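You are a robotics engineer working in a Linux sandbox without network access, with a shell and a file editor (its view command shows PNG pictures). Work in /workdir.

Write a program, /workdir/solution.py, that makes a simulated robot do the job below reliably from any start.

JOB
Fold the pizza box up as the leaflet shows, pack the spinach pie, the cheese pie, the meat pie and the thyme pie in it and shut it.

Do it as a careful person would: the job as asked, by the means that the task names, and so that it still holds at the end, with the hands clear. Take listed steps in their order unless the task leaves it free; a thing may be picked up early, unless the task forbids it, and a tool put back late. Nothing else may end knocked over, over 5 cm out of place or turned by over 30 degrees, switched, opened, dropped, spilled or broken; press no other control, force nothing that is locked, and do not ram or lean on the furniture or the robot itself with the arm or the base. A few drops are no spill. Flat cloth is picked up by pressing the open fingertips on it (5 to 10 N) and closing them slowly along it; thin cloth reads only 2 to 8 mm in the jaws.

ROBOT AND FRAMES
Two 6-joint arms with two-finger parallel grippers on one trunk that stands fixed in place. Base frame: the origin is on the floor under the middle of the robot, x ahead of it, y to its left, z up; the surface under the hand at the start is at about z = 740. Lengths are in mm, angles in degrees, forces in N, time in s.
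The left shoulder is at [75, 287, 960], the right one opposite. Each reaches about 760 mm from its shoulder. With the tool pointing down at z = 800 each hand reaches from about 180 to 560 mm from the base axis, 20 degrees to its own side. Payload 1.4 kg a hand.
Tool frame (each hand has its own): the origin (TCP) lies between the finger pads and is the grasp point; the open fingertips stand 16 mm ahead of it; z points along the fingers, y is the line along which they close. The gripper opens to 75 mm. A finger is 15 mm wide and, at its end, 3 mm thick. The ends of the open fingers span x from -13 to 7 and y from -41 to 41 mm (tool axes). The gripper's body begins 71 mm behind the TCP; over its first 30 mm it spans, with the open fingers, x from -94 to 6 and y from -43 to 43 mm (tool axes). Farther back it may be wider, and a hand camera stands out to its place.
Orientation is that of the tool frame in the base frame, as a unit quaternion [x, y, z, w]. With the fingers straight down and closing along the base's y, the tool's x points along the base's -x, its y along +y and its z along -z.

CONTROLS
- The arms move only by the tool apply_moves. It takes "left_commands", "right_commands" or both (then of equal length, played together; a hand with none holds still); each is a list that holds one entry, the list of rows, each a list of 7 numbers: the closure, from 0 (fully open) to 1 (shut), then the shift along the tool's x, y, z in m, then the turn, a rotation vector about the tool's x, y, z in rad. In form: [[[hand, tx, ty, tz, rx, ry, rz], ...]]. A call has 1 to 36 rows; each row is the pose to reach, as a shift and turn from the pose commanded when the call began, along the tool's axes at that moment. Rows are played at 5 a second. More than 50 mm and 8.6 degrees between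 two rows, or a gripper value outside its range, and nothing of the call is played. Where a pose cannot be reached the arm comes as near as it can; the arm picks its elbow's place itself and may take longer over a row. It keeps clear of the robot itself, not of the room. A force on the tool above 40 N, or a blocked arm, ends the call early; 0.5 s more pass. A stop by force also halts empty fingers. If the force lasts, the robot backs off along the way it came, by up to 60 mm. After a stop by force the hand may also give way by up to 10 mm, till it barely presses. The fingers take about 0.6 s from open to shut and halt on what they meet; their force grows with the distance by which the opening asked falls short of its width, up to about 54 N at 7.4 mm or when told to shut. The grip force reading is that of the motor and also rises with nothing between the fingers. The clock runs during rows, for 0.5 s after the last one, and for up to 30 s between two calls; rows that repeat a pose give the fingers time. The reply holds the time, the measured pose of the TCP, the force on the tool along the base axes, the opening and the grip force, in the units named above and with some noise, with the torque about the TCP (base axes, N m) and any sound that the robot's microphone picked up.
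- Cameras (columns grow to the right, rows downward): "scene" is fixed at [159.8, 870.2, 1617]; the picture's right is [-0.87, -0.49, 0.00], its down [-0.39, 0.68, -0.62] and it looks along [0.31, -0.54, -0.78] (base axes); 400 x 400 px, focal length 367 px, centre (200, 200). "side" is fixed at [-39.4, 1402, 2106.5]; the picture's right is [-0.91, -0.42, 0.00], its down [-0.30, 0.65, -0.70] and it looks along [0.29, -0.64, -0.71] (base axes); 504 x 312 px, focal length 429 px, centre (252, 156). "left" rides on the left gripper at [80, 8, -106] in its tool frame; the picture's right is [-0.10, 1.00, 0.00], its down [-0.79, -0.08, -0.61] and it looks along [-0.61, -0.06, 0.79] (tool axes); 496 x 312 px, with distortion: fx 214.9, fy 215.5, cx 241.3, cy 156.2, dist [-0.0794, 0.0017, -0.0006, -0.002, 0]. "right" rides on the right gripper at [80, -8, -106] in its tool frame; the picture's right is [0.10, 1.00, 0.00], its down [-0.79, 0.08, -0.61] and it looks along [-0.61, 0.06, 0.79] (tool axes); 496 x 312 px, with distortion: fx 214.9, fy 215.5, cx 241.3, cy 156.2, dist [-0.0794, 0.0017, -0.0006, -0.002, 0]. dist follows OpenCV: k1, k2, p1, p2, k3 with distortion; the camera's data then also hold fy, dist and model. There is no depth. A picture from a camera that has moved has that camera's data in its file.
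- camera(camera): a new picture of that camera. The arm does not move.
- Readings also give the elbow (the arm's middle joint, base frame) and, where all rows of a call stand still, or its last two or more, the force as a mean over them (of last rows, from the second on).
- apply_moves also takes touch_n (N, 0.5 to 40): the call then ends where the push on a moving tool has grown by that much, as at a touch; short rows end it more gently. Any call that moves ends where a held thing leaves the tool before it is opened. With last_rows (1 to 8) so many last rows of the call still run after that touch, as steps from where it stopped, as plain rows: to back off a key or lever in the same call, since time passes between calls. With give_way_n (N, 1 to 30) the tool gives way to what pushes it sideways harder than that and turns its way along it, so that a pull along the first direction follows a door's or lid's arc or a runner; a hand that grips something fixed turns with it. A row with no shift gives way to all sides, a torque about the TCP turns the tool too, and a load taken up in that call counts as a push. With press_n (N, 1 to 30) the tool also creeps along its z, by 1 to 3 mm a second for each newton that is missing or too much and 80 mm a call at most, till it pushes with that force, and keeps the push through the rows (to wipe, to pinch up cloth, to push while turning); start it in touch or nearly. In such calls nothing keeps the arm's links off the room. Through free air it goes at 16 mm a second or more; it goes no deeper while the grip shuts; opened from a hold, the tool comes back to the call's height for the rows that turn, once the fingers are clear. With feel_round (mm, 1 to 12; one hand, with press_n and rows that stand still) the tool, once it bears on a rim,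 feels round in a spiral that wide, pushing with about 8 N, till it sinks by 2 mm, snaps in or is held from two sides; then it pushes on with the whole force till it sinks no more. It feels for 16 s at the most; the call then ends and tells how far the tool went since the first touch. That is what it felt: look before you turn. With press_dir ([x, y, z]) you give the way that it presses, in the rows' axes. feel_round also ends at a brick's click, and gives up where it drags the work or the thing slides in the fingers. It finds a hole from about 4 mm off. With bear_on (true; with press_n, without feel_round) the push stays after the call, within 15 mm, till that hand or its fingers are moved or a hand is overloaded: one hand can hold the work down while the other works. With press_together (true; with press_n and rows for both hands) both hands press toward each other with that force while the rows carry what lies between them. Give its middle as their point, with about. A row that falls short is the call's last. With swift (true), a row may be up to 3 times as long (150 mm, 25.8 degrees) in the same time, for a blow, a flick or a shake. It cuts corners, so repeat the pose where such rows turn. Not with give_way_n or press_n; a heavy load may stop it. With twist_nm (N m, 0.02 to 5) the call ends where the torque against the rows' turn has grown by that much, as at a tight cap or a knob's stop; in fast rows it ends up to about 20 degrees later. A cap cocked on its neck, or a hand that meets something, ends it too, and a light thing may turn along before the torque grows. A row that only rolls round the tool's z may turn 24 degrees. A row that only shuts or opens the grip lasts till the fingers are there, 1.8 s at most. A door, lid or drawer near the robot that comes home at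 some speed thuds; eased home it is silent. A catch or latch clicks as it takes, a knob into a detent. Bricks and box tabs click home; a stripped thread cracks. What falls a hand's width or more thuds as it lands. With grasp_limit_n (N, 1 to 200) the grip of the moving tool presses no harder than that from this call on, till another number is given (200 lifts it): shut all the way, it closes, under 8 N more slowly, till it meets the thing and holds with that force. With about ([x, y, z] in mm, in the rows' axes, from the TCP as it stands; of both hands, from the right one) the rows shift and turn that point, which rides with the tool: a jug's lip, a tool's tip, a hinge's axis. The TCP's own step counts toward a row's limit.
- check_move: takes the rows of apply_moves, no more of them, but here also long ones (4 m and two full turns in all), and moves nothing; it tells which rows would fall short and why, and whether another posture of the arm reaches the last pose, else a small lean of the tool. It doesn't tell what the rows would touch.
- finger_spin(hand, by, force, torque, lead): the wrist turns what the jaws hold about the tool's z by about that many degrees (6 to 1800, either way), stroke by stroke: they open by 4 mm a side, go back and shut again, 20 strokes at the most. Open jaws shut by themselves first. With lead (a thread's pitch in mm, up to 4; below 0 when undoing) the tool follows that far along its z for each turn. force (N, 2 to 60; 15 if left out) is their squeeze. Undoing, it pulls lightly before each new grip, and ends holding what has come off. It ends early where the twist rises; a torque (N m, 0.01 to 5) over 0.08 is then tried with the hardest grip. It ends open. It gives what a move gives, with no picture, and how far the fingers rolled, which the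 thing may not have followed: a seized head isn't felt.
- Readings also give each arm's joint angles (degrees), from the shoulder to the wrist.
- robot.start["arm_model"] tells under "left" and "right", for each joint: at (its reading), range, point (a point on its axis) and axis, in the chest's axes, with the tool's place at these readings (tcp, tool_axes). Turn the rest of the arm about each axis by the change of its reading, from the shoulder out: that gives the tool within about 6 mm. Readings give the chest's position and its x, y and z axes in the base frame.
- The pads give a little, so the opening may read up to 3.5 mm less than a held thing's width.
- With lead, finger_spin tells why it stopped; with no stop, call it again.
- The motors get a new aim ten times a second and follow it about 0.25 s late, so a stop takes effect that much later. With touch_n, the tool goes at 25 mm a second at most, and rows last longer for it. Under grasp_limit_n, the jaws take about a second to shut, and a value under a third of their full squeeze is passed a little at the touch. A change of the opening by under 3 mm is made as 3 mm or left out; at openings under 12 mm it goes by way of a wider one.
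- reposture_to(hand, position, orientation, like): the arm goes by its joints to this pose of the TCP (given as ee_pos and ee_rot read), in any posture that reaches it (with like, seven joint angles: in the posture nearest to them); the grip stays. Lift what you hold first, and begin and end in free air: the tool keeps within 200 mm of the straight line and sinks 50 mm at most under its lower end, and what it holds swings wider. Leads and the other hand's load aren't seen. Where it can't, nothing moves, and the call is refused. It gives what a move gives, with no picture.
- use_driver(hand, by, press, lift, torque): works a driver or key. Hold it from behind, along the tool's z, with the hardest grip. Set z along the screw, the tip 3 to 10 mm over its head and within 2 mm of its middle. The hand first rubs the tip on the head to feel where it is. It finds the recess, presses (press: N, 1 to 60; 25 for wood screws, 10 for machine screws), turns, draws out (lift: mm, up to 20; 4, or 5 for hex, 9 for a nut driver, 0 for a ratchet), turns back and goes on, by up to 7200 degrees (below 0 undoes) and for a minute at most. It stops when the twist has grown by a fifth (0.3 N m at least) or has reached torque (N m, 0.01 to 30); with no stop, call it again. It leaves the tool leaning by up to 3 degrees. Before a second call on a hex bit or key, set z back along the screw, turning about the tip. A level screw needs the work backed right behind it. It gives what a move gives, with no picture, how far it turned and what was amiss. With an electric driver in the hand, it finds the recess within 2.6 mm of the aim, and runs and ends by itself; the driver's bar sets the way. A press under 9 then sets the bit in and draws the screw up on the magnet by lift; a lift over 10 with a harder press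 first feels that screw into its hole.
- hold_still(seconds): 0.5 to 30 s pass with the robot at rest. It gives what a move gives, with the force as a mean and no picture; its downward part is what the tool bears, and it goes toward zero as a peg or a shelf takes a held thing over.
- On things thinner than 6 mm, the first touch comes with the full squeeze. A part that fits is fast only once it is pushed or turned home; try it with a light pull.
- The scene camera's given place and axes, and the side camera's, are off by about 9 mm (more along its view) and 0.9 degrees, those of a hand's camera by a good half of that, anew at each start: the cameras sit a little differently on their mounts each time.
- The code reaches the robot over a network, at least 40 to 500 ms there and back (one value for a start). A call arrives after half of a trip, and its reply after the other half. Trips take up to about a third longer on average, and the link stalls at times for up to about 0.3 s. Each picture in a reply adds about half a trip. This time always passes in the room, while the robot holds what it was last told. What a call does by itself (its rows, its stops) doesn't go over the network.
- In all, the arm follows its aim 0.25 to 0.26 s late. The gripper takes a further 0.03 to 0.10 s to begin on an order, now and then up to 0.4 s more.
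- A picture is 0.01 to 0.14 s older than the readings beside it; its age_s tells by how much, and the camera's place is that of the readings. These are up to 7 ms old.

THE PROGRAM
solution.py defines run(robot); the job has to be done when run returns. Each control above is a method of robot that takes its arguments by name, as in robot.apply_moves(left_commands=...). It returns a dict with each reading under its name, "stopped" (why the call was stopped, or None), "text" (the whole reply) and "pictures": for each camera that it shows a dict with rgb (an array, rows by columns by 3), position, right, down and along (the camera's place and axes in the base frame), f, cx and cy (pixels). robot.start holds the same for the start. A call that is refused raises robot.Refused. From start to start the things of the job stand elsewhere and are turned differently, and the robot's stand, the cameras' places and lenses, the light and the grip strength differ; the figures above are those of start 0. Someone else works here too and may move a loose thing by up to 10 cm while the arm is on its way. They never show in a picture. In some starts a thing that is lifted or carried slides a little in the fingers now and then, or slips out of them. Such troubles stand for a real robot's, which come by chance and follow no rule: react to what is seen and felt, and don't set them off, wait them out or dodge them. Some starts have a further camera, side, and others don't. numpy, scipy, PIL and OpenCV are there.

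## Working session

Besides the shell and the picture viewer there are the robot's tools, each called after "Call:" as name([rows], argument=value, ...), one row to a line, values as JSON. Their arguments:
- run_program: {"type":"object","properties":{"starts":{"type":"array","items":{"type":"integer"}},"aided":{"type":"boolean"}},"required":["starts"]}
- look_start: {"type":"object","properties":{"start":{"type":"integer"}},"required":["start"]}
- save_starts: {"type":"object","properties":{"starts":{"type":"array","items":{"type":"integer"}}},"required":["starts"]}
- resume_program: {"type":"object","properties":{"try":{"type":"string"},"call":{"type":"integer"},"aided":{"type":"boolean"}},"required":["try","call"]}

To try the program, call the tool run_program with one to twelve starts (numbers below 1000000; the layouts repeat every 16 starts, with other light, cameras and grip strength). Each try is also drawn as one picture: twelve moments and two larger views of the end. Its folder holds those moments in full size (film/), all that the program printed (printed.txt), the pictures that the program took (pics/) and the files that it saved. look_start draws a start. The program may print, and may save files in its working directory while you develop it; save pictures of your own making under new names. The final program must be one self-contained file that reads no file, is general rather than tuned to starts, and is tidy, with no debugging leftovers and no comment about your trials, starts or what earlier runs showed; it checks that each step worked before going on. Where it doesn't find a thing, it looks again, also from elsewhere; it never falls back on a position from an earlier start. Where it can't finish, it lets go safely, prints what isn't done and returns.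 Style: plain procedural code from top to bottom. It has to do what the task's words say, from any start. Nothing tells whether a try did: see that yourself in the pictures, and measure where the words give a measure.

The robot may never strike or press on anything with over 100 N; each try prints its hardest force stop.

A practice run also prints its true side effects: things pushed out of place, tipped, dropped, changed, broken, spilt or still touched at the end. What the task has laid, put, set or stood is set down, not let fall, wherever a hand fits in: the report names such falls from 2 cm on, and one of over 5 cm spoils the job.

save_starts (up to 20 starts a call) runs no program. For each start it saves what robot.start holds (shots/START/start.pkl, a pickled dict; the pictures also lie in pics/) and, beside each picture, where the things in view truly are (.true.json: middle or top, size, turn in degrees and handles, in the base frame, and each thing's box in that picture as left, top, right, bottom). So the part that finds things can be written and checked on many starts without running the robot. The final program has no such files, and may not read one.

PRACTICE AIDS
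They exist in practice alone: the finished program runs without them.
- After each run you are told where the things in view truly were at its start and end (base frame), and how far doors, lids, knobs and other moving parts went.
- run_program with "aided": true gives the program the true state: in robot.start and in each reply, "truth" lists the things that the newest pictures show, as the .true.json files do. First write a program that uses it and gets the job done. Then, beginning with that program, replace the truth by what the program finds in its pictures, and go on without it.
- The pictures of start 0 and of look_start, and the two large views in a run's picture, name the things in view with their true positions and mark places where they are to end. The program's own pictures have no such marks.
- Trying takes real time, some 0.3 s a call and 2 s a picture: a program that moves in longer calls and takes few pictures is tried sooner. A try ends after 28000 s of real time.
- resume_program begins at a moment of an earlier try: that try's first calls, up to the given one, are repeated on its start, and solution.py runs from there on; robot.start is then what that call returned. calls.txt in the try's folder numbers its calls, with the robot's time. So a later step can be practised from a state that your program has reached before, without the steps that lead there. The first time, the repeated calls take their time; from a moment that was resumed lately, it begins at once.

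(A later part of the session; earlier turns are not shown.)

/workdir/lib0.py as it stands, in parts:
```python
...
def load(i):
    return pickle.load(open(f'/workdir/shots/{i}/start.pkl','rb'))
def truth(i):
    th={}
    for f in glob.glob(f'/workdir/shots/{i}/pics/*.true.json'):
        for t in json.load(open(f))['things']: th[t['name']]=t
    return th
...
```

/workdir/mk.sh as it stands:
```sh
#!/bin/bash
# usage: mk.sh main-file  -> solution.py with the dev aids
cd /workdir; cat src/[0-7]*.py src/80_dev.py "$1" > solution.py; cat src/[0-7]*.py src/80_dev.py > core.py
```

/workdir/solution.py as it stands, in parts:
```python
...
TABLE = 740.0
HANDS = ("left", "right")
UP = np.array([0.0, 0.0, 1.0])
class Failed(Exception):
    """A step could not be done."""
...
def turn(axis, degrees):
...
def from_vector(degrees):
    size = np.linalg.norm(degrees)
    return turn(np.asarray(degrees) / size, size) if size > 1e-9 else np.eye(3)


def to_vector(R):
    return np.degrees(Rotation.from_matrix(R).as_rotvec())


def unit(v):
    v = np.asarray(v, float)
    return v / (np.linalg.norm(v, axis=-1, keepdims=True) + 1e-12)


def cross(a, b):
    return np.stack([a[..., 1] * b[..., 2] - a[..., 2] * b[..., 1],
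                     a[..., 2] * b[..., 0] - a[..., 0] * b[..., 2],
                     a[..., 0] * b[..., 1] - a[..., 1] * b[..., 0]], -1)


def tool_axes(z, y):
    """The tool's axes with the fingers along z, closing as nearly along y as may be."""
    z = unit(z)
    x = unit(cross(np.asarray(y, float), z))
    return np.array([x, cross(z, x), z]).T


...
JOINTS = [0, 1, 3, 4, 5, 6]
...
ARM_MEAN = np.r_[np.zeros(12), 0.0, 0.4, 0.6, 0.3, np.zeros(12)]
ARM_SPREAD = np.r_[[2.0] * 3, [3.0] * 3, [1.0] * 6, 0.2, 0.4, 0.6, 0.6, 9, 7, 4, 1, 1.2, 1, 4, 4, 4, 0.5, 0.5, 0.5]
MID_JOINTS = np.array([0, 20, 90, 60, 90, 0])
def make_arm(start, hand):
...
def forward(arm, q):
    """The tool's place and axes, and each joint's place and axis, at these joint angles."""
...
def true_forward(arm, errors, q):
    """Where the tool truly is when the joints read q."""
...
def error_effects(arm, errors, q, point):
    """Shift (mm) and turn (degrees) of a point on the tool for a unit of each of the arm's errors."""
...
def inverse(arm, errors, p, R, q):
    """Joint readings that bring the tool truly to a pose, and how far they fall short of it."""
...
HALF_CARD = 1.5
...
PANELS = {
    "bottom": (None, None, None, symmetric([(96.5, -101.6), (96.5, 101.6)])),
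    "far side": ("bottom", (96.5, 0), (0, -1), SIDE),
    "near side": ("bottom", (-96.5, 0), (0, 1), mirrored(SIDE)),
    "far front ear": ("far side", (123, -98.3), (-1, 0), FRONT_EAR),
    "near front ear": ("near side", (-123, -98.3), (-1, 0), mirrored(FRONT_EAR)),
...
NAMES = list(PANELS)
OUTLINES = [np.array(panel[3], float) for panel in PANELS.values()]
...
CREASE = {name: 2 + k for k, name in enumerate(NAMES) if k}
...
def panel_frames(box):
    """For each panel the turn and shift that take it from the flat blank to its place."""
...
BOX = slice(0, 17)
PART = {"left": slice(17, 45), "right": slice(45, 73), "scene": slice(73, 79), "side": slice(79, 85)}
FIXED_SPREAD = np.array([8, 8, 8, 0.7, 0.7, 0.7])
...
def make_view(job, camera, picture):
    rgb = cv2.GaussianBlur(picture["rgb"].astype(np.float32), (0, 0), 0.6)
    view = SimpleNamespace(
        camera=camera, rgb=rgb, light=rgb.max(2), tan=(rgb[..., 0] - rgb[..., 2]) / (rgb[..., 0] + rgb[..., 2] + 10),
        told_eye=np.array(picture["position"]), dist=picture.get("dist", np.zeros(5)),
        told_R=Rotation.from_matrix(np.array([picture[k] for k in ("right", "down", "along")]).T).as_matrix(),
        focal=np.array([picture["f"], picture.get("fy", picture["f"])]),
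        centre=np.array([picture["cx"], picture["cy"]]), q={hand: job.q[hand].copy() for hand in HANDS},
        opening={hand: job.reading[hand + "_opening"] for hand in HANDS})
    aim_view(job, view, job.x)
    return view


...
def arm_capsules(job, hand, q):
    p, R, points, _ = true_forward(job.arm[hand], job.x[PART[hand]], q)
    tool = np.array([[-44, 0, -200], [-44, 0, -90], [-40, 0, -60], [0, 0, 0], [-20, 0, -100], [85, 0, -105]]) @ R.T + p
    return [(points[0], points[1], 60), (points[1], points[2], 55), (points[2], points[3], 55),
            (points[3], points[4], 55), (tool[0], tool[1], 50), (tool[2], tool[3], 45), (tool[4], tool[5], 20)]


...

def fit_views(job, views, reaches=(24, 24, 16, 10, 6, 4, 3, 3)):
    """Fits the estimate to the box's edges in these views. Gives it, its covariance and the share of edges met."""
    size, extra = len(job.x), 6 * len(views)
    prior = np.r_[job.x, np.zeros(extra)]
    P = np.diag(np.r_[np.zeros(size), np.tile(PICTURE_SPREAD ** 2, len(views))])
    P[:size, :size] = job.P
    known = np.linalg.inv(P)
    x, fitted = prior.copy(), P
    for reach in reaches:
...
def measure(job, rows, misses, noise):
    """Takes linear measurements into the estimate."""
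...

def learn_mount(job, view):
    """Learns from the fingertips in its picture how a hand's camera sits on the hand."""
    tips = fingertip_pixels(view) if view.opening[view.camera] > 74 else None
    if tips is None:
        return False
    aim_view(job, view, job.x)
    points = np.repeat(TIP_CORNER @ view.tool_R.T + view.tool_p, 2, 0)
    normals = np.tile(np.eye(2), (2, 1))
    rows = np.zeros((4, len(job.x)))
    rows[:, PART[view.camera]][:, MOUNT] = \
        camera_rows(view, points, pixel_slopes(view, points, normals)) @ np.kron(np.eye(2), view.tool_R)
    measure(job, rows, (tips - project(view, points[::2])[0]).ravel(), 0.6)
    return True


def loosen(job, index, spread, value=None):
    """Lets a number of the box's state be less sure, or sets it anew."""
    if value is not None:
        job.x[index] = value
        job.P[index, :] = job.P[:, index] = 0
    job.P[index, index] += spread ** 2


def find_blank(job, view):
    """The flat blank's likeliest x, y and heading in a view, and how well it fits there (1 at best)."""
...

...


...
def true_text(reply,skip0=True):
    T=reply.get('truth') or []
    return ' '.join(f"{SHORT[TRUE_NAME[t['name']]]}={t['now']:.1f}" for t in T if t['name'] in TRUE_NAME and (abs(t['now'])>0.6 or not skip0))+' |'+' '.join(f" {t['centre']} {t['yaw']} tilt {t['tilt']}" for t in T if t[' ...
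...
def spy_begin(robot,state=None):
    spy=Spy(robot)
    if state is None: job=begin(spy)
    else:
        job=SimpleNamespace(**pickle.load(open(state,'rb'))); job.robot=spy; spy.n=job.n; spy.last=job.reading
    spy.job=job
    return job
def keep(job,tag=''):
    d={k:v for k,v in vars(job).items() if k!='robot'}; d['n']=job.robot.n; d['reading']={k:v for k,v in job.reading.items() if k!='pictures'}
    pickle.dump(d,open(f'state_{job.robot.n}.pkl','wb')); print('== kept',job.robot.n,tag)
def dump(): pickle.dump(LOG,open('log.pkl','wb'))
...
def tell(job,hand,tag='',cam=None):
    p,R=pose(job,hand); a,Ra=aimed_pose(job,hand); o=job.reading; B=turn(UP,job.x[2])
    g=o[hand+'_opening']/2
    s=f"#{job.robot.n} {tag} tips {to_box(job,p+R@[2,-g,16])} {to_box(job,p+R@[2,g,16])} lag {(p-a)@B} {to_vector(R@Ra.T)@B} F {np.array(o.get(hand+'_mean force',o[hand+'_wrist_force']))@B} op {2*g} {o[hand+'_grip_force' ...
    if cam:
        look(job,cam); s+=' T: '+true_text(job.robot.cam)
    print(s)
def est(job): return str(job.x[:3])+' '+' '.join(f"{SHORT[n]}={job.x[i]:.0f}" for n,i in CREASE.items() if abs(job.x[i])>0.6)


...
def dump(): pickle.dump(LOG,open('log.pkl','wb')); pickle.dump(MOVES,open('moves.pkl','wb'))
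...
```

View /workdir/v/a.png

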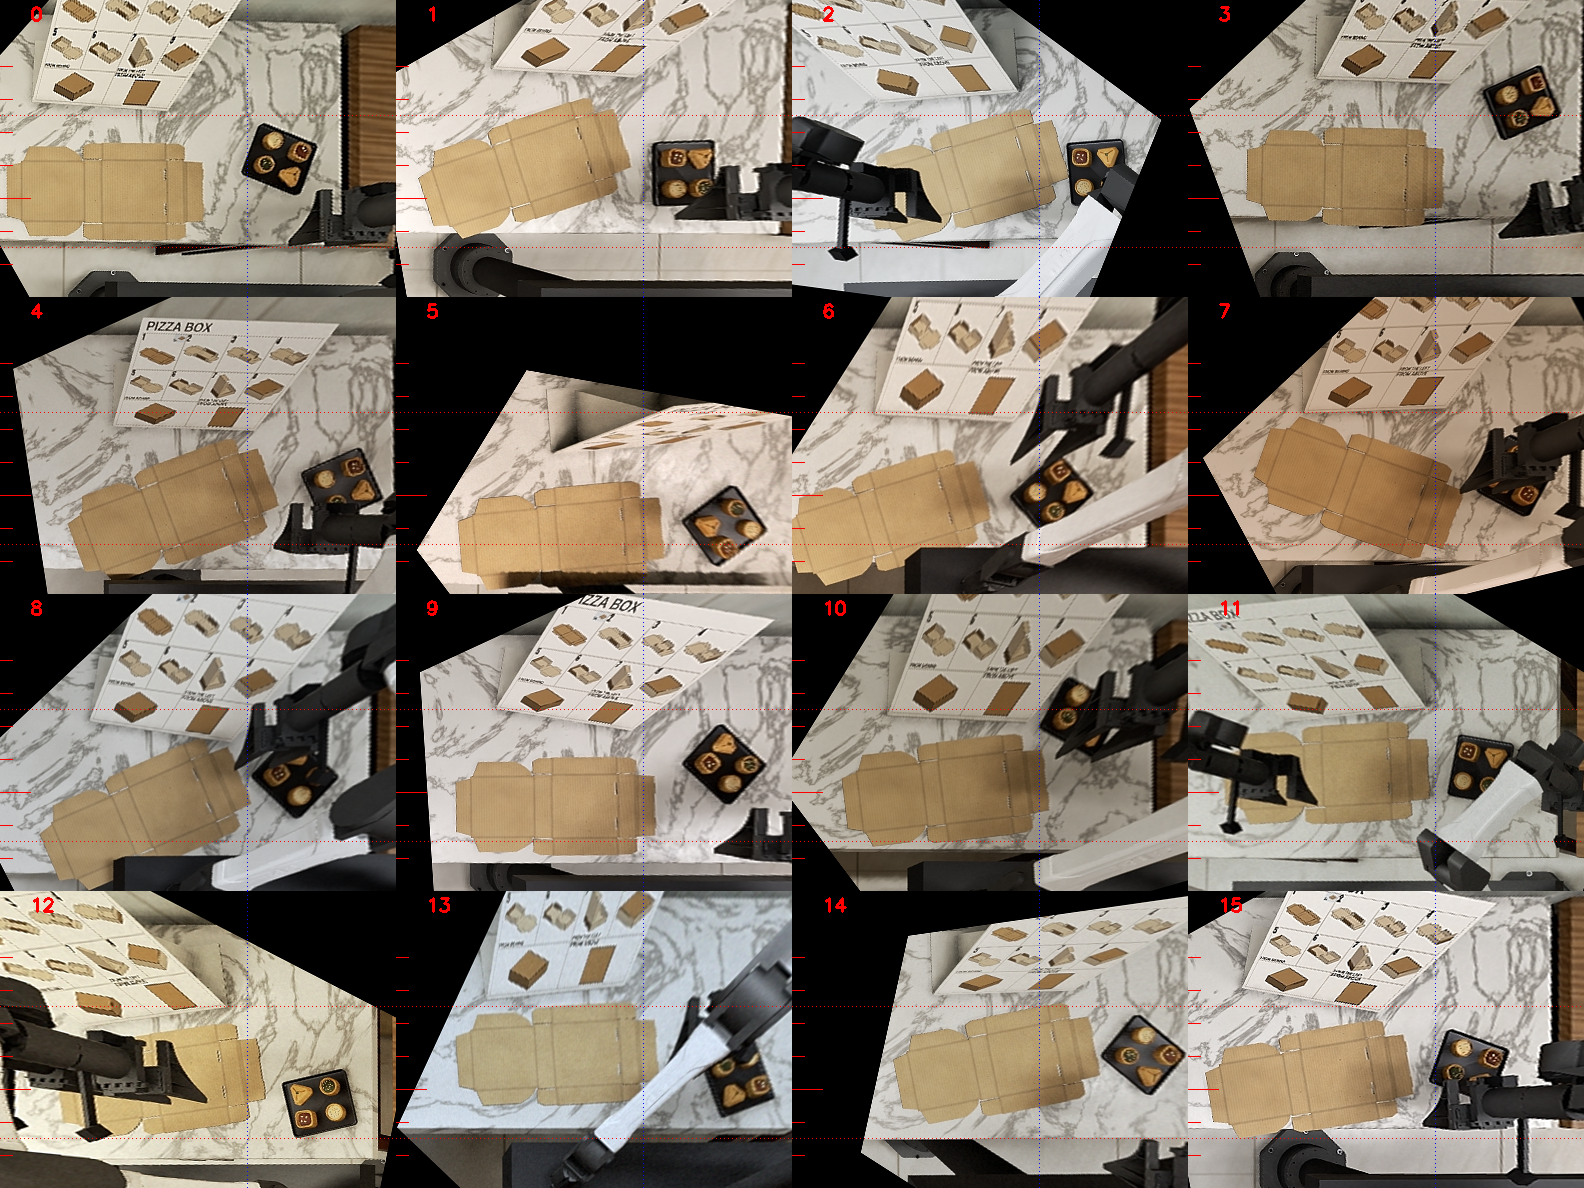

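```bash
cd /workdir
cat > src/40_move.py <<'EOF'
# ---------------------------------------------------------------- moving
# Poses are true ones; the estimate of the arm's errors turns them into commands.

TIP = np.array([2.0, 0.0, 16.0])
STIFFNESS = np.array([80.0, 80.0, 80.0, 20.0, 10.0, 10.0])
TRUNK = (np.array([-150.0, -430.0, 800.0]), np.array([152.0, 430.0, 850.0]))


def begin(robot):
    start = robot.start
    job = SimpleNamespace(robot=robot, arm={hand: make_arm(start, hand) for hand in HANDS},
                          q={}, aim={}, told={}, grip={}, tray=None)
    job.x = np.r_[np.zeros(17), ARM_MEAN, ARM_MEAN, np.zeros(12)]
    job.P = np.diag(np.r_[30, 30, 4, [0.2] * 14, ARM_SPREAD, ARM_SPREAD, FIXED_SPREAD, FIXED_SPREAD] ** 2)
    note(job, start)
    for hand in HANDS:
        resume(job, hand)
        job.grip[hand] = start[hand + "_opening"]
    return job


def note(job, reply):
    job.reading = reply
    for hand in HANDS:
        q = np.array(reply[hand + "_joint angles"])[JOINTS]
        p, R, points, axes = forward(job.arm[hand], q)
        J = np.radians(cross(axes, p - points)).T
        job.q[hand] = q + J.T @ np.linalg.solve(J @ J.T + 4 * np.eye(3), reply[hand + "_ee_pos"] - p)


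def resume(job, hand):
    """Takes the pose that the arm has for the one commanded, as at the start or after a stop."""
    job.aim[hand] = job.q[hand].copy()
    job.told[hand] = forward(job.arm[hand], job.q[hand])[:2]


def pose(job, hand):
    return true_forward(job.arm[hand], job.x[PART[hand]], job.q[hand])[:2]


def aimed_pose(job, hand):
    return true_forward(job.arm[hand], job.x[PART[hand]], job.aim[hand])[:2]


def opening_of(job, hand):
    return job.reading[hand + "_opening"]


def solve(job, hand, p, R, q=None):
    """The joint readings for a pose, or None if it is out of reach."""
    q, miss = inverse(job.arm[hand], job.x[PART[hand]], p, R, job.aim[hand] if q is None else q)
    return q if miss < 1 else None


def hand_points(opening):
    """Points on the hand behind its fingertips, in tool axes."""
    points = [(x, y, z) for x in (6, -44, -94) for y in (-43, 0, 43) for z in (-71, -101)]
    points += [(x, side * (opening / 2 + out), -60) for side in (-1, 1) for x, out in ((6, 20), (-35, 15), (-72, 8))]
    points += [(92, y, z) for y in (-22, 22) for z in (-92, -122)] + [(45, 0, -112)]
    points += [(-44 + 40 * np.cos(a), 40 * np.sin(a), z) for a in np.arange(6) * np.pi / 3 for z in (-140, -190)]
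    return np.array(points)


def from_block(points, low, high):
    return np.linalg.norm(np.maximum(np.maximum(low - points, points - high), 0), axis=-1).min()


def from_capsule(points, a, b, radius):
    share = np.clip((points - a) @ (b - a) / ((b - a) @ (b - a)), 0, 1)
    return np.linalg.norm(points - a - share[:, None] * (b - a), axis=1).min() - radius


def from_card(frames, points):
    return min(from_block((points - t) @ R, (*outline.min(0), -HALF_CARD), (*outline.max(0), HALF_CARD))
               for R, t, outline in zip(*frames, OUTLINES))


def clearance(job, hand, q, opening, frames, tips=False):
    """The room (mm) left between a hand and the robot, the table, the tray and the box."""
    p, R, joints, _ = true_forward(job.arm[hand], job.x[PART[hand]], q)
    points = hand_points(opening)
    if tips:
        points = np.vstack([points, [(x, y * opening / 2, z) for x, z in ((2, 16), (-25, -15)) for y in (-1, 1)]])
    points = points @ R.T + p
    other = HANDS[hand == "left"]
    room = [from_block(points, *TRUNK) - 25, from_block(joints[3:5], *TRUNK) - 70, points[:, 2].min() - TABLE - 8,
            from_capsule(points, joints[0] - 70 * UP, joints[1], 70), from_capsule(points, joints[1], joints[2], 55),
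            from_card(frames, points) - 6]
    room += [from_capsule(points, a, b, radius + 12) for a, b, radius in arm_capsules(job, other, job.q[other])]
    if job.tray is not None:
        room.append(from_block((points - job.tray[0]) @ job.tray[1], -TRAY_BLOCK, TRAY_BLOCK) - 8)
    return min(room)


def ease(job, hand, poses):
    """How much room and joint travel is left over a list of (place, axes, opening); below 0 it can't be done."""
    q, least, limits, frames = MID_JOINTS * 1.0, np.inf, job.arm[hand].range, panel_frames(job.x[BOX])
    for p, R, opening in poses:
        q = solve(job, hand, p, R, q)
        if q is None:
            return -np.inf
        travel_left = min((q - limits[:, 0]).min() - 3, (limits[:, 1] - q).min() - 3, (q[2] - 25) / 2)
        least = min(least, 2 * travel_left, clearance(job, hand, q, opening, frames))
        if least < 0:
            break
    return least


def choose(job, hand, styles, poses_of, enough=20):
    """The first of the styles whose poses leave enough room, else the roomiest that can be done, else None."""
    best, most = None, 0
    for style in styles:
        room = ease(job, hand, poses_of(style))
        if room >= enough:
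            return style
        if room >= most:
            best, most = style, room
    return best


def downward(job, hand, point, lean, roll):
    """Tool axes with the fingers leaning out from the arm's foot toward a point, rolled about their length."""
    away = point - job.arm[hand].points[0]
    return turn(UP, np.degrees(np.arctan2(away[1], away[0]))) @ turn((0, 1, 0), -lean) @ turn(UP, roll) \
        @ np.diag([-1.0, 1.0, -1.0])


def play(job, hand, steps, **options):
    """Plays a list of (joint readings, opening) as rows. Gives why it was stopped, or None."""
    for first in range(0, len(steps), 36):
        p0, R0 = job.told[hand]
        rows = []
        for q, opening in steps[first:first + 36]:
            p, R = forward(job.arm[hand], q)[:2]
            rows.append([float(np.clip(1 - opening / 75, 0, 1)), *((p - p0) @ R0 / 1000).tolist(),
                         *np.radians(to_vector(R0.T @ R)).tolist()])
        commands = {hand + "_commands": [rows]}
        if "short by" in job.robot.check_move(**commands)["text"]:
            raise Failed("the %s arm can't make a move" % hand)
        reply = job.robot.apply_moves(**commands, **options)
        note(job, reply)
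        job.told[hand], job.aim[hand], job.grip[hand] = (p, R), q, opening
        if reply["stopped"]:
            resume(job, hand)
            return reply["stopped"]
    return None


def follow(job, hand, way, speed=10.0, spin=4.0, rest=1, **options):
    """Goes along straight lines through the poses of way, each (place, axes, opening)."""
    q, (p0, R0), steps = job.aim[hand], aimed_pose(job, hand), []
    for p, R, opening in way:
        swing = to_vector(R @ R0.T)
        count = int(max(np.linalg.norm(p - p0) / speed, np.linalg.norm(swing) / spin)) + 1
        for share in np.arange(1, count + 1) / count:
            q = solve(job, hand, p0 + share * (p - p0), from_vector(share * swing) @ R0, q)
            if q is None:
                raise Failed("a pose is out of the %s arm's reach" % hand)
            steps.append((q, opening))
        p0, R0 = p, R
    return play(job, hand, steps + steps[-1:] * rest, **options)


def joint_steps(arm, q0, q):
    poses = [forward(arm, q0 + share * (q - q0))[:2] for share in np.linspace(0, 1, 11)]
    pace = max(max(np.linalg.norm(b[0] - a[0]) / 38, np.linalg.norm(to_vector(b[1] @ a[1].T)) / 7.5)
               for a, b in zip(poses, poses[1:]))
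    count = int(10 * pace) + 1
    return [q0 + (q - q0) * (i + 1) / count for i in range(count)]


def travel(job, hand, p, R, opening):
    """Goes by the joints through free air, as high as it must."""
    q0, q = job.aim[hand], solve(job, hand, p, R, MID_JOINTS * 1.0)
    if q is None:
        raise Failed("a pose is out of the %s arm's reach" % hand)
    frames, wide = panel_frames(job.x[BOX]), max(opening, job.grip[hand])
    needed = min(15, *(clearance(job, hand, end, wide, frames, True) - 3 for end in (q0, q)))
    paths = []
    for rise in (0, 6, 12, 20, 30, 42):
        lift = np.array([0, -rise, 0, 0.6 * rise, 0, 0]) * 1.0
        stops = np.clip([q0, q0 + lift, q + lift, q] if rise else [q0, q], *(job.arm[hand].range + (1, -1)).T)
        path = [step for a, b in zip(stops, stops[1:]) for step in joint_steps(job.arm[hand], a, b)]
        paths.append((min(clearance(job, hand, step, wide, frames, True) for step in path), path))
        if paths[-1][0] >= needed:
            break
    room, path = max(paths, key=lambda option: option[0])
    if room < min(needed, 0) - 5:
        raise Failed("the %s hand has no free way" % hand)
    if play(job, hand, [(step, opening) for step in path + path[-1:] * 2]):
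        raise Failed("the %s hand was stopped on its way" % hand)


def bearing(job, hand, p, R, force, point):
    """The pose to command so that the soft arm rests at (p, R) and pushes with this force at the point."""
    q = solve(job, hand, p, R)
    if q is None:
        raise Failed("a pose is out of the %s arm's reach" % hand)
    arm, errors = job.arm[hand], job.x[PART[hand]]
    points, axes = true_forward(arm, errors, q)[2:]
    return true_forward(arm, errors, q + np.degrees(cross(axes, point - points) @ force / 1000 / STIFFNESS))[:2]


def pressing(job, hand, p, R, newtons, point):
    """As bearing, for a push down that spares the soft wrist as far as friction allows."""
    line = point - (p + R @ (-44, 0, -190))
    slant = line[:2] / -line[2]
    slant *= min(1, 0.35 / (np.linalg.norm(slant) + 1e-9))
    return bearing(job, hand, p, R, newtons * np.r_[slant, -1], point)


def settle(job, hand, p, R, opening, tries=2, within=1.0):
    """Takes out what the joints' friction leaves between the tool and a pose."""
    for _ in range(tries):
        now, axes = pose(job, hand)
        if np.linalg.norm(now - p) < within and np.linalg.norm(to_vector(R @ axes.T)) < 0.6 * within:
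            break
        aim, aim_axes = aimed_pose(job, hand)
        follow(job, hand, [(aim + p - now, R @ axes.T @ aim_axes, opening)])


def look(job, *cameras):
    return [make_view(job, camera, job.robot.camera(camera=camera)["pictures"][camera]) for camera in cameras]


EOF
cat > src/50_steps.py <<'EOF'
# ---------------------------------------------------------------- finding the box

TRAY_BLOCK = np.array([88.0, 98.0, 24.0])


def heading(job):
    return turn(UP, job.x[2])


def at(job, u, v, height):
    return heading(job) @ (u, v, 0) + (job.x[0], job.x[1], TABLE + height)


def observe(job, *cameras):
    views = look(job, *cameras)
    job.x, job.P, counts = fit_views(job, views)
    return views, counts


def unsettle(job, shift, swing):
    """Lets the box's place be less sure, as after it has been touched."""
    for index, spread in enumerate((shift, shift, swing)):
        loosen(job, index, spread)


def view_from(job, hand, target, distance, roll=0, least_lean=0):
    """Brings a hand to where its camera sees the target in the free half of its picture."""
    def poses_of(style):
        R = downward(job, hand, target, *style[:2])
        return [(target - R @ (style[2] * unit([-0.28, 0, 0.96]) + (80, 0, -106)), R, 75)]

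    styles = [(lean, roll * share, distance + extra) for extra in (0, 60) for share in (1, 0.6, 0)
              for lean in range(least_lean, 61, 10)]
    style = choose(job, hand, styles, poses_of, 25)
    if style is None:
        return False
    travel(job, hand, *poses_of(style)[0])
    return True


def square_roll(job, hand, target):
    """The roll that sets a hand's picture along the box."""
    away = target - job.arm[hand].points[0]
    return job.x[2] - np.degrees(np.arctan2(away[1], away[0]))


def survey(job, v, distance=260, hand="left"):
    target = at(job, 0, v, 0)
    view_from(job, hand, target, distance, square_roll(job, hand, target))
    return observe(job, hand, "scene")


def calibrate(job, hand, sights):
    for u, v, distance, roll, lean in sights:
        if view_from(job, hand, at(job, u, v, 0), distance, roll, lean):
            views = look(job, hand)
            learn_mount(job, views[0])
            job.x, job.P, _ = fit_views(job, views)


def felt_height(job, hand, local, height):
    """Learns from a point of the hand that rests on something at this height over the table."""
    p, R = pose(job, hand)
    point, row = p + R @ local, np.zeros(len(job.x))
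    row[PART[hand]] = error_effects(job.arm[hand], job.x[PART[hand]], job.q[hand], point)[2]
    miss = TABLE + height - point[2]
    if abs(miss) < 8:
        measure(job, row, miss, 0.8)


# ---------------------------------------------------------------- raising a flap that lies flat

WIDTH = {"near side": 53.2, "far side": 53.2, "near wing": 43.1, "far wing": 43.1, "flap": 44.3, "inner": 52.0}
PLACES = {"near side": (0, -30, 30, -60, 60), "far side": (0, -30, 30, -60, 60), "near wing": (0, -35, 35),
          "far wing": (0, -35, 35), "flap": (0, -45, 45), "inner": (0, -18, 18)}


def hinge(job, name, along):
    """A point on a crease, and the level direction from there out over its flap."""
    parent, point, axis, _ = PANELS[name]
    R, t = (part[NAMES.index(parent)] for part in panel_frames(job.x[BOX]))
    axis = np.array([*axis, 0.0])
    return R @ ((*point, 0) + along * axis) + t, unit(cross(UP, R @ axis))


def rising(out, degrees):
    return out * np.cos(np.radians(degrees)) + UP * np.sin(np.radians(degrees))


def jaws(out, side, tilt, inner_tip, opening):
    """The pose with one fingertip at a point and the other further out, the hand tilted inward."""
    R = tool_axes(rising(out, tilt - 90), side * rising(out, tilt))
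    return inner_tip + rising(out, tilt) * opening / 2 - R @ TIP, R


def flap_style(job, hand, name, tilts):
    """Where along a flap, which way round and how far tilted the hand can work on it."""
    def poses_of(style):
        (crease, out), side, tilt = hinge(job, name, style[0]), *style[1:]
        wide = WIDTH[name] + 20
        return [(*jaws(out, side, 0, crease - 10 * out + 70 * UP, wide), wide),
                (*jaws(out, side, 0, crease + 2 * out, wide), wide),
                (*jaws(out, side, tilt + 3, crease - 8 * UP, WIDTH[name]), WIDTH[name])]

    for tilt in tilts:
        style = choose(job, hand, [(along, side, tilt) for along in PLACES[name] for side in (1, -1)], poses_of)
        if style:
            return style
    return None


def straddle(job, hand, name, along, side, reach, firmly):
    """Sets one fingertip inside a crease and the other beyond its flap, which reaches that far out."""
    wide = min(75, reach + 20)
    for height in (60, 8):
        crease, out = hinge(job, name, along)
        p, R = jaws(out, side, -2, crease - 12 * out + HALF_CARD * UP, wide)
        if height > 20:
            travel(job, hand, p + height * UP, R, wide)
            unsettle(job, 1.5, 0.3)
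            observe(job, hand)
        else:
            follow(job, hand, [(p + height * UP, R, wide)], speed=14)
            settle(job, hand, p + height * UP, R, wide, within=1.5)
    aim, axes = aimed_pose(job, hand)
    follow(job, hand, [(aim - (8 + firmly) * UP, axes, wide)], speed=6)
    felt_height(job, hand, TIP, 1.2)


def lift_flap(job, hand, name, style):
    """Pinches a flat flap between its crease and its edge and tilts it till it stays a little up."""
    along, side, tilt = style
    width, start = WIDTH[name], job.x[CREASE[name]]
    reach = width * np.cos(np.radians(start))
    straddle(job, hand, name, along, side, reach, 7)
    crease, out = hinge(job, name, along)
    corner, narrow = crease + HALF_CARD * UP, reach - 7
    way = [(*pressing(job, hand, *jaws(out, side, angle, corner, reach), PINCH_PRESS, corner), narrow)
           for angle in np.linspace(-2, tilt, 12)]
    follow(job, hand, way[:1], speed=8, rest=5, grasp_limit_n=PINCH_SQUEEZE)
    stopped = follow(job, hand, way[1:], speed=8, spin=3, rest=20)
    p, R = jaws(out, side, tilt, corner, reach)
    if stopped:
        p, R = pose(job, hand)
    wide = min(75, reach + 16)
    follow(job, hand, [(p, R, narrow)], speed=14, rest=0)
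    follow(job, hand, [(p + 8 * R[:, 1] * side, R, wide)], rest=2)
    follow(job, hand, [(p + 8 * R[:, 1] * side + 45 * UP, R, wide)], speed=14)
    loosen(job, CREASE[name], 10, 0.6 * (start + tilt - 10))
    unsettle(job, 5, 1.5)


def fork_pose(job, name, along, side, depth, angle, tilt):
    """The pose whose outer pad has a flap's edge that deep, while the inner fingertip rides on its face."""
    crease, out = hinge(job, name, along)
    slant = np.radians(angle - tilt)
    gap = min(WIDTH[name] * np.cos(slant), depth / np.tan(slant)) + 3 * np.sin(slant)
    edge = crease + WIDTH[name] * rising(out, angle) + HALF_CARD * np.sin(slant) * rising(out, tilt)
    return jaws(out, side, tilt, edge + depth * rising(out, tilt - 90) - gap * rising(out, tilt), gap)


def stand_flap(job, hand, name, style):
    """Shuts the jaws on a flap that is a little up, which stands it between them, and tilts it inward."""
    along, side, tilt = style
    start = job.x[CREASE[name]]
    straddle(job, hand, name, along, side, WIDTH[name] * np.cos(np.radians(start)), 4)
    start = job.x[CREASE[name]]
    depth = WIDTH[name] * np.sin(np.radians(start)) - HALF_CARD
    way = [(*fork_pose(job, name, along, side, depth, angle, 0), 0) for angle in np.linspace(start, 90, 20)]
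    follow(job, hand, way[:1], rest=4, grasp_limit_n=22)
    follow(job, hand, way[1:], rest=2)
    way = [fork_pose(job, name, along, side, depth, 90 + angle, angle) for angle in np.linspace(0, tilt, 10)]
    follow(job, hand, [(p - 3 * UP, R, 0) for p, R in way], rest=20, grasp_limit_n=45)
    held = opening_of(job, hand)
    p, R = way[4]
    follow(job, hand, [(p, R, 0), (*way[0], 0), (*way[0], 45)], rest=2)
    follow(job, hand, [(way[0][0] + 45 * UP, way[0][1], 45)], speed=14)
    loosen(job, CREASE[name], 8, 0.65 * (80 + tilt))
    unsettle(job, 6, 2)
    return held


PINCH_PRESS, PINCH_SQUEEZE = 16, 18
EOF
cat > e11.py <<'EOF'
def report(job,tag,cam=None):
    if cam: look(job,cam)
    T=job.robot.truth
    print(f'#{job.robot.n} {tag}:',est(job),'  T:',true_text(dict(truth=list(T.values()))))
_follow=follow
def follow(job,hand,way,*a,**k):
    s=_follow(job,hand,way,*a,**k)
    if k.get('rest',1)>=20: tell(job,hand,'hold','scene')
    return s
def run(robot):
    job=spy_begin(robot); h='left'
    try:
        v=make_view(job,'scene',robot.start['pictures']['scene'])
        job.x[:3]=find_blank(job,v)[0]; job.x,job.P,c=fit_views(job,[v])
        calibrate(job,h,[(0,60,330,0,0),(0,200,300,50,0),(0,-60,300,-60,0),(-40,30,260,-90,10),(-40,30,260,90,10)])
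        keep(job); print(job.robot.check_move(left_commands=[[[0,0,0,0,0,0,0]]])['text'][:300]); print(job.robot.check_move(left_commands=[[[0,-.9,0,0,0,0,0]]])['text'][:400])
        for name in('near side','far side'):
            st=flap_style(job,h,name,(45,38,30)); print(name,st)
            if not st: continue
            for k in range(3):
                lift_flap(job,h,name,st); survey(job,0); report(job,'lift')
                if job.x[CREASE[name]]>17: break
            else: continue
            print(stand_flap(job,h,name,(*st[:2],30))); survey(job,0); report(job,'stand')
            keep(job)
    finally: dump()
EOF
cat > dry.py <<'EOF'
"""kinematic dry run of solution.py: checks reach and row sizes. usage: dry.py starts..."""
import sys,types,numpy as np,io,contextlib,pickle,traceback,time
import lib0
for st in [int(a) for a in sys.argv[1:] if a!='-v'] or [9]:
    G={}; exec(compile(open('solution.py').read(),'solution.py','exec'),G)
    rows=[0]
    def play(job,hand,steps,**o):
        p0,R0=G['forward'](job.arm[hand],job.aim[hand])[:2]
        for q,g in steps:
            p,R=G['forward'](job.arm[hand],q)[:2]
            assert np.linalg.norm(p-p0)<50 and np.linalg.norm(G['to_vector'](R@R0.T))<8.6,'row too long'
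            p0,R0=p,R
        rows[0]+=len(steps)+3
        job.q[hand]=q.copy(); job.aim[hand]=q.copy(); job.grip[hand]=g; job.reading[hand+'_opening']=max(g,2.5); job.told[hand]=(p,R)
    G['play']=play; G['DRY']=True
    _fv=G['fit_views']; G['fit_views']=lambda j,v,**k:_fv(j,v,**k) if v and v[0] else (j.x,j.P,np.ones((15,2))*20)
    G['look']=lambda *a:[None]; G['learn_mount']=lambda *a:False
    for n in('tell','keep','dump','felt_height'): G[n]=lambda *a,**k:None
    class R:
        start=lib0.load(st); Refused=Exception
        start['truth']=list(lib0.truth(st).values())
        hold_still=staticmethod(lambda **k:R.start); check_move=staticmethod(lambda **k:{'text':''})
    out=io.StringIO(); t=time.time()
    try:
        with contextlib.redirect_stdout(out): G['run'](R)
        print(st,'dry ok, seconds',rows[0]/5,'cpu %.0f'%(time.time()-t))
    except Exception as e:
        tb=traceback.extract_tb(e.__traceback__); print(st,'FAILED',repr(e),[(f.name,f.lineno) for f in tb[1:]])
    if '-v' in sys.argv: print(out.getvalue())
EOF
./mk.sh e11.py; python3 dry.py 0 5 10 13 -v | cut -c1-200
```

```text
0 dry ok, seconds 153.2 cpu 2


near side (30, -1, 38)
#2 lift: [430.4 312.6   0.3] ns=17   T:  |
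#2 lift: [430.4 312.6   0.3] ns=27   T:  |
2.5
#2 stand: [430.4 312.6   0.3] ns=72   T:  |
far side (0, 1, 45)
#2 lift: [430.4 312.6   0.3] fs=21 ns=72   T:  |
2.5
#2 stand: [430.4 312.6   0.3] fs=72 ns=72   T:  |

5 FAILED Failed('the left hand has no free way') [('run', 960), ('calibrate', 764), ('view_from', 746), ('travel', 673)]

10 dry ok, seconds 123.4 cpu 1


near side (60, 1, 45)
#2 lift: [406.4 193.7   7. ] ns=21   T:  |
2.5
#2 stand: [406.4 193.7   7. ] ns=72   T:  |
far side (0, 1, 45)
#2 lift: [406.4 193.7   7. ] fs=21 ns=72   T:  |
2.5
#2 stand: [406.4 193.7   7. ] fs=72 ns=72   T:  |

13 dry ok, seconds 94.0 cpu 2


near side (60, 1, 30)
#2 lift: [510.1 160.5   4. ] ns=12   T:  |
#2 lift: [510.1 160.5   4. ] ns=19   T:  |
2.5
#2 stand: [510.1 160.5   4. ] ns=72   T:  |
far side None
```

```bash
cd /workdir; ls; wc -l src/*.py
```

```text
boxm.py
core.py
dry.py
e1.py
e10.py
e11.py
e2.py
e3.py
e4.py
e5.py
e6.py
e7.py
e8.py
e9.py
ecommon.py
empty.py
h0.py
h1.py
kin.py
lib0.py
m.py
mk.sh
mv.py
pics
res5.pkl
runs
shots
solution.py
src
start0
t.py
v
   54 src/00_head.py
   74 src/10_arm.py
   98 src/20_box.py
  258 src/30_see.py
  225 src/40_move.py
  183 src/50_steps.py
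   53 src/80_dev.py
  945 total
```

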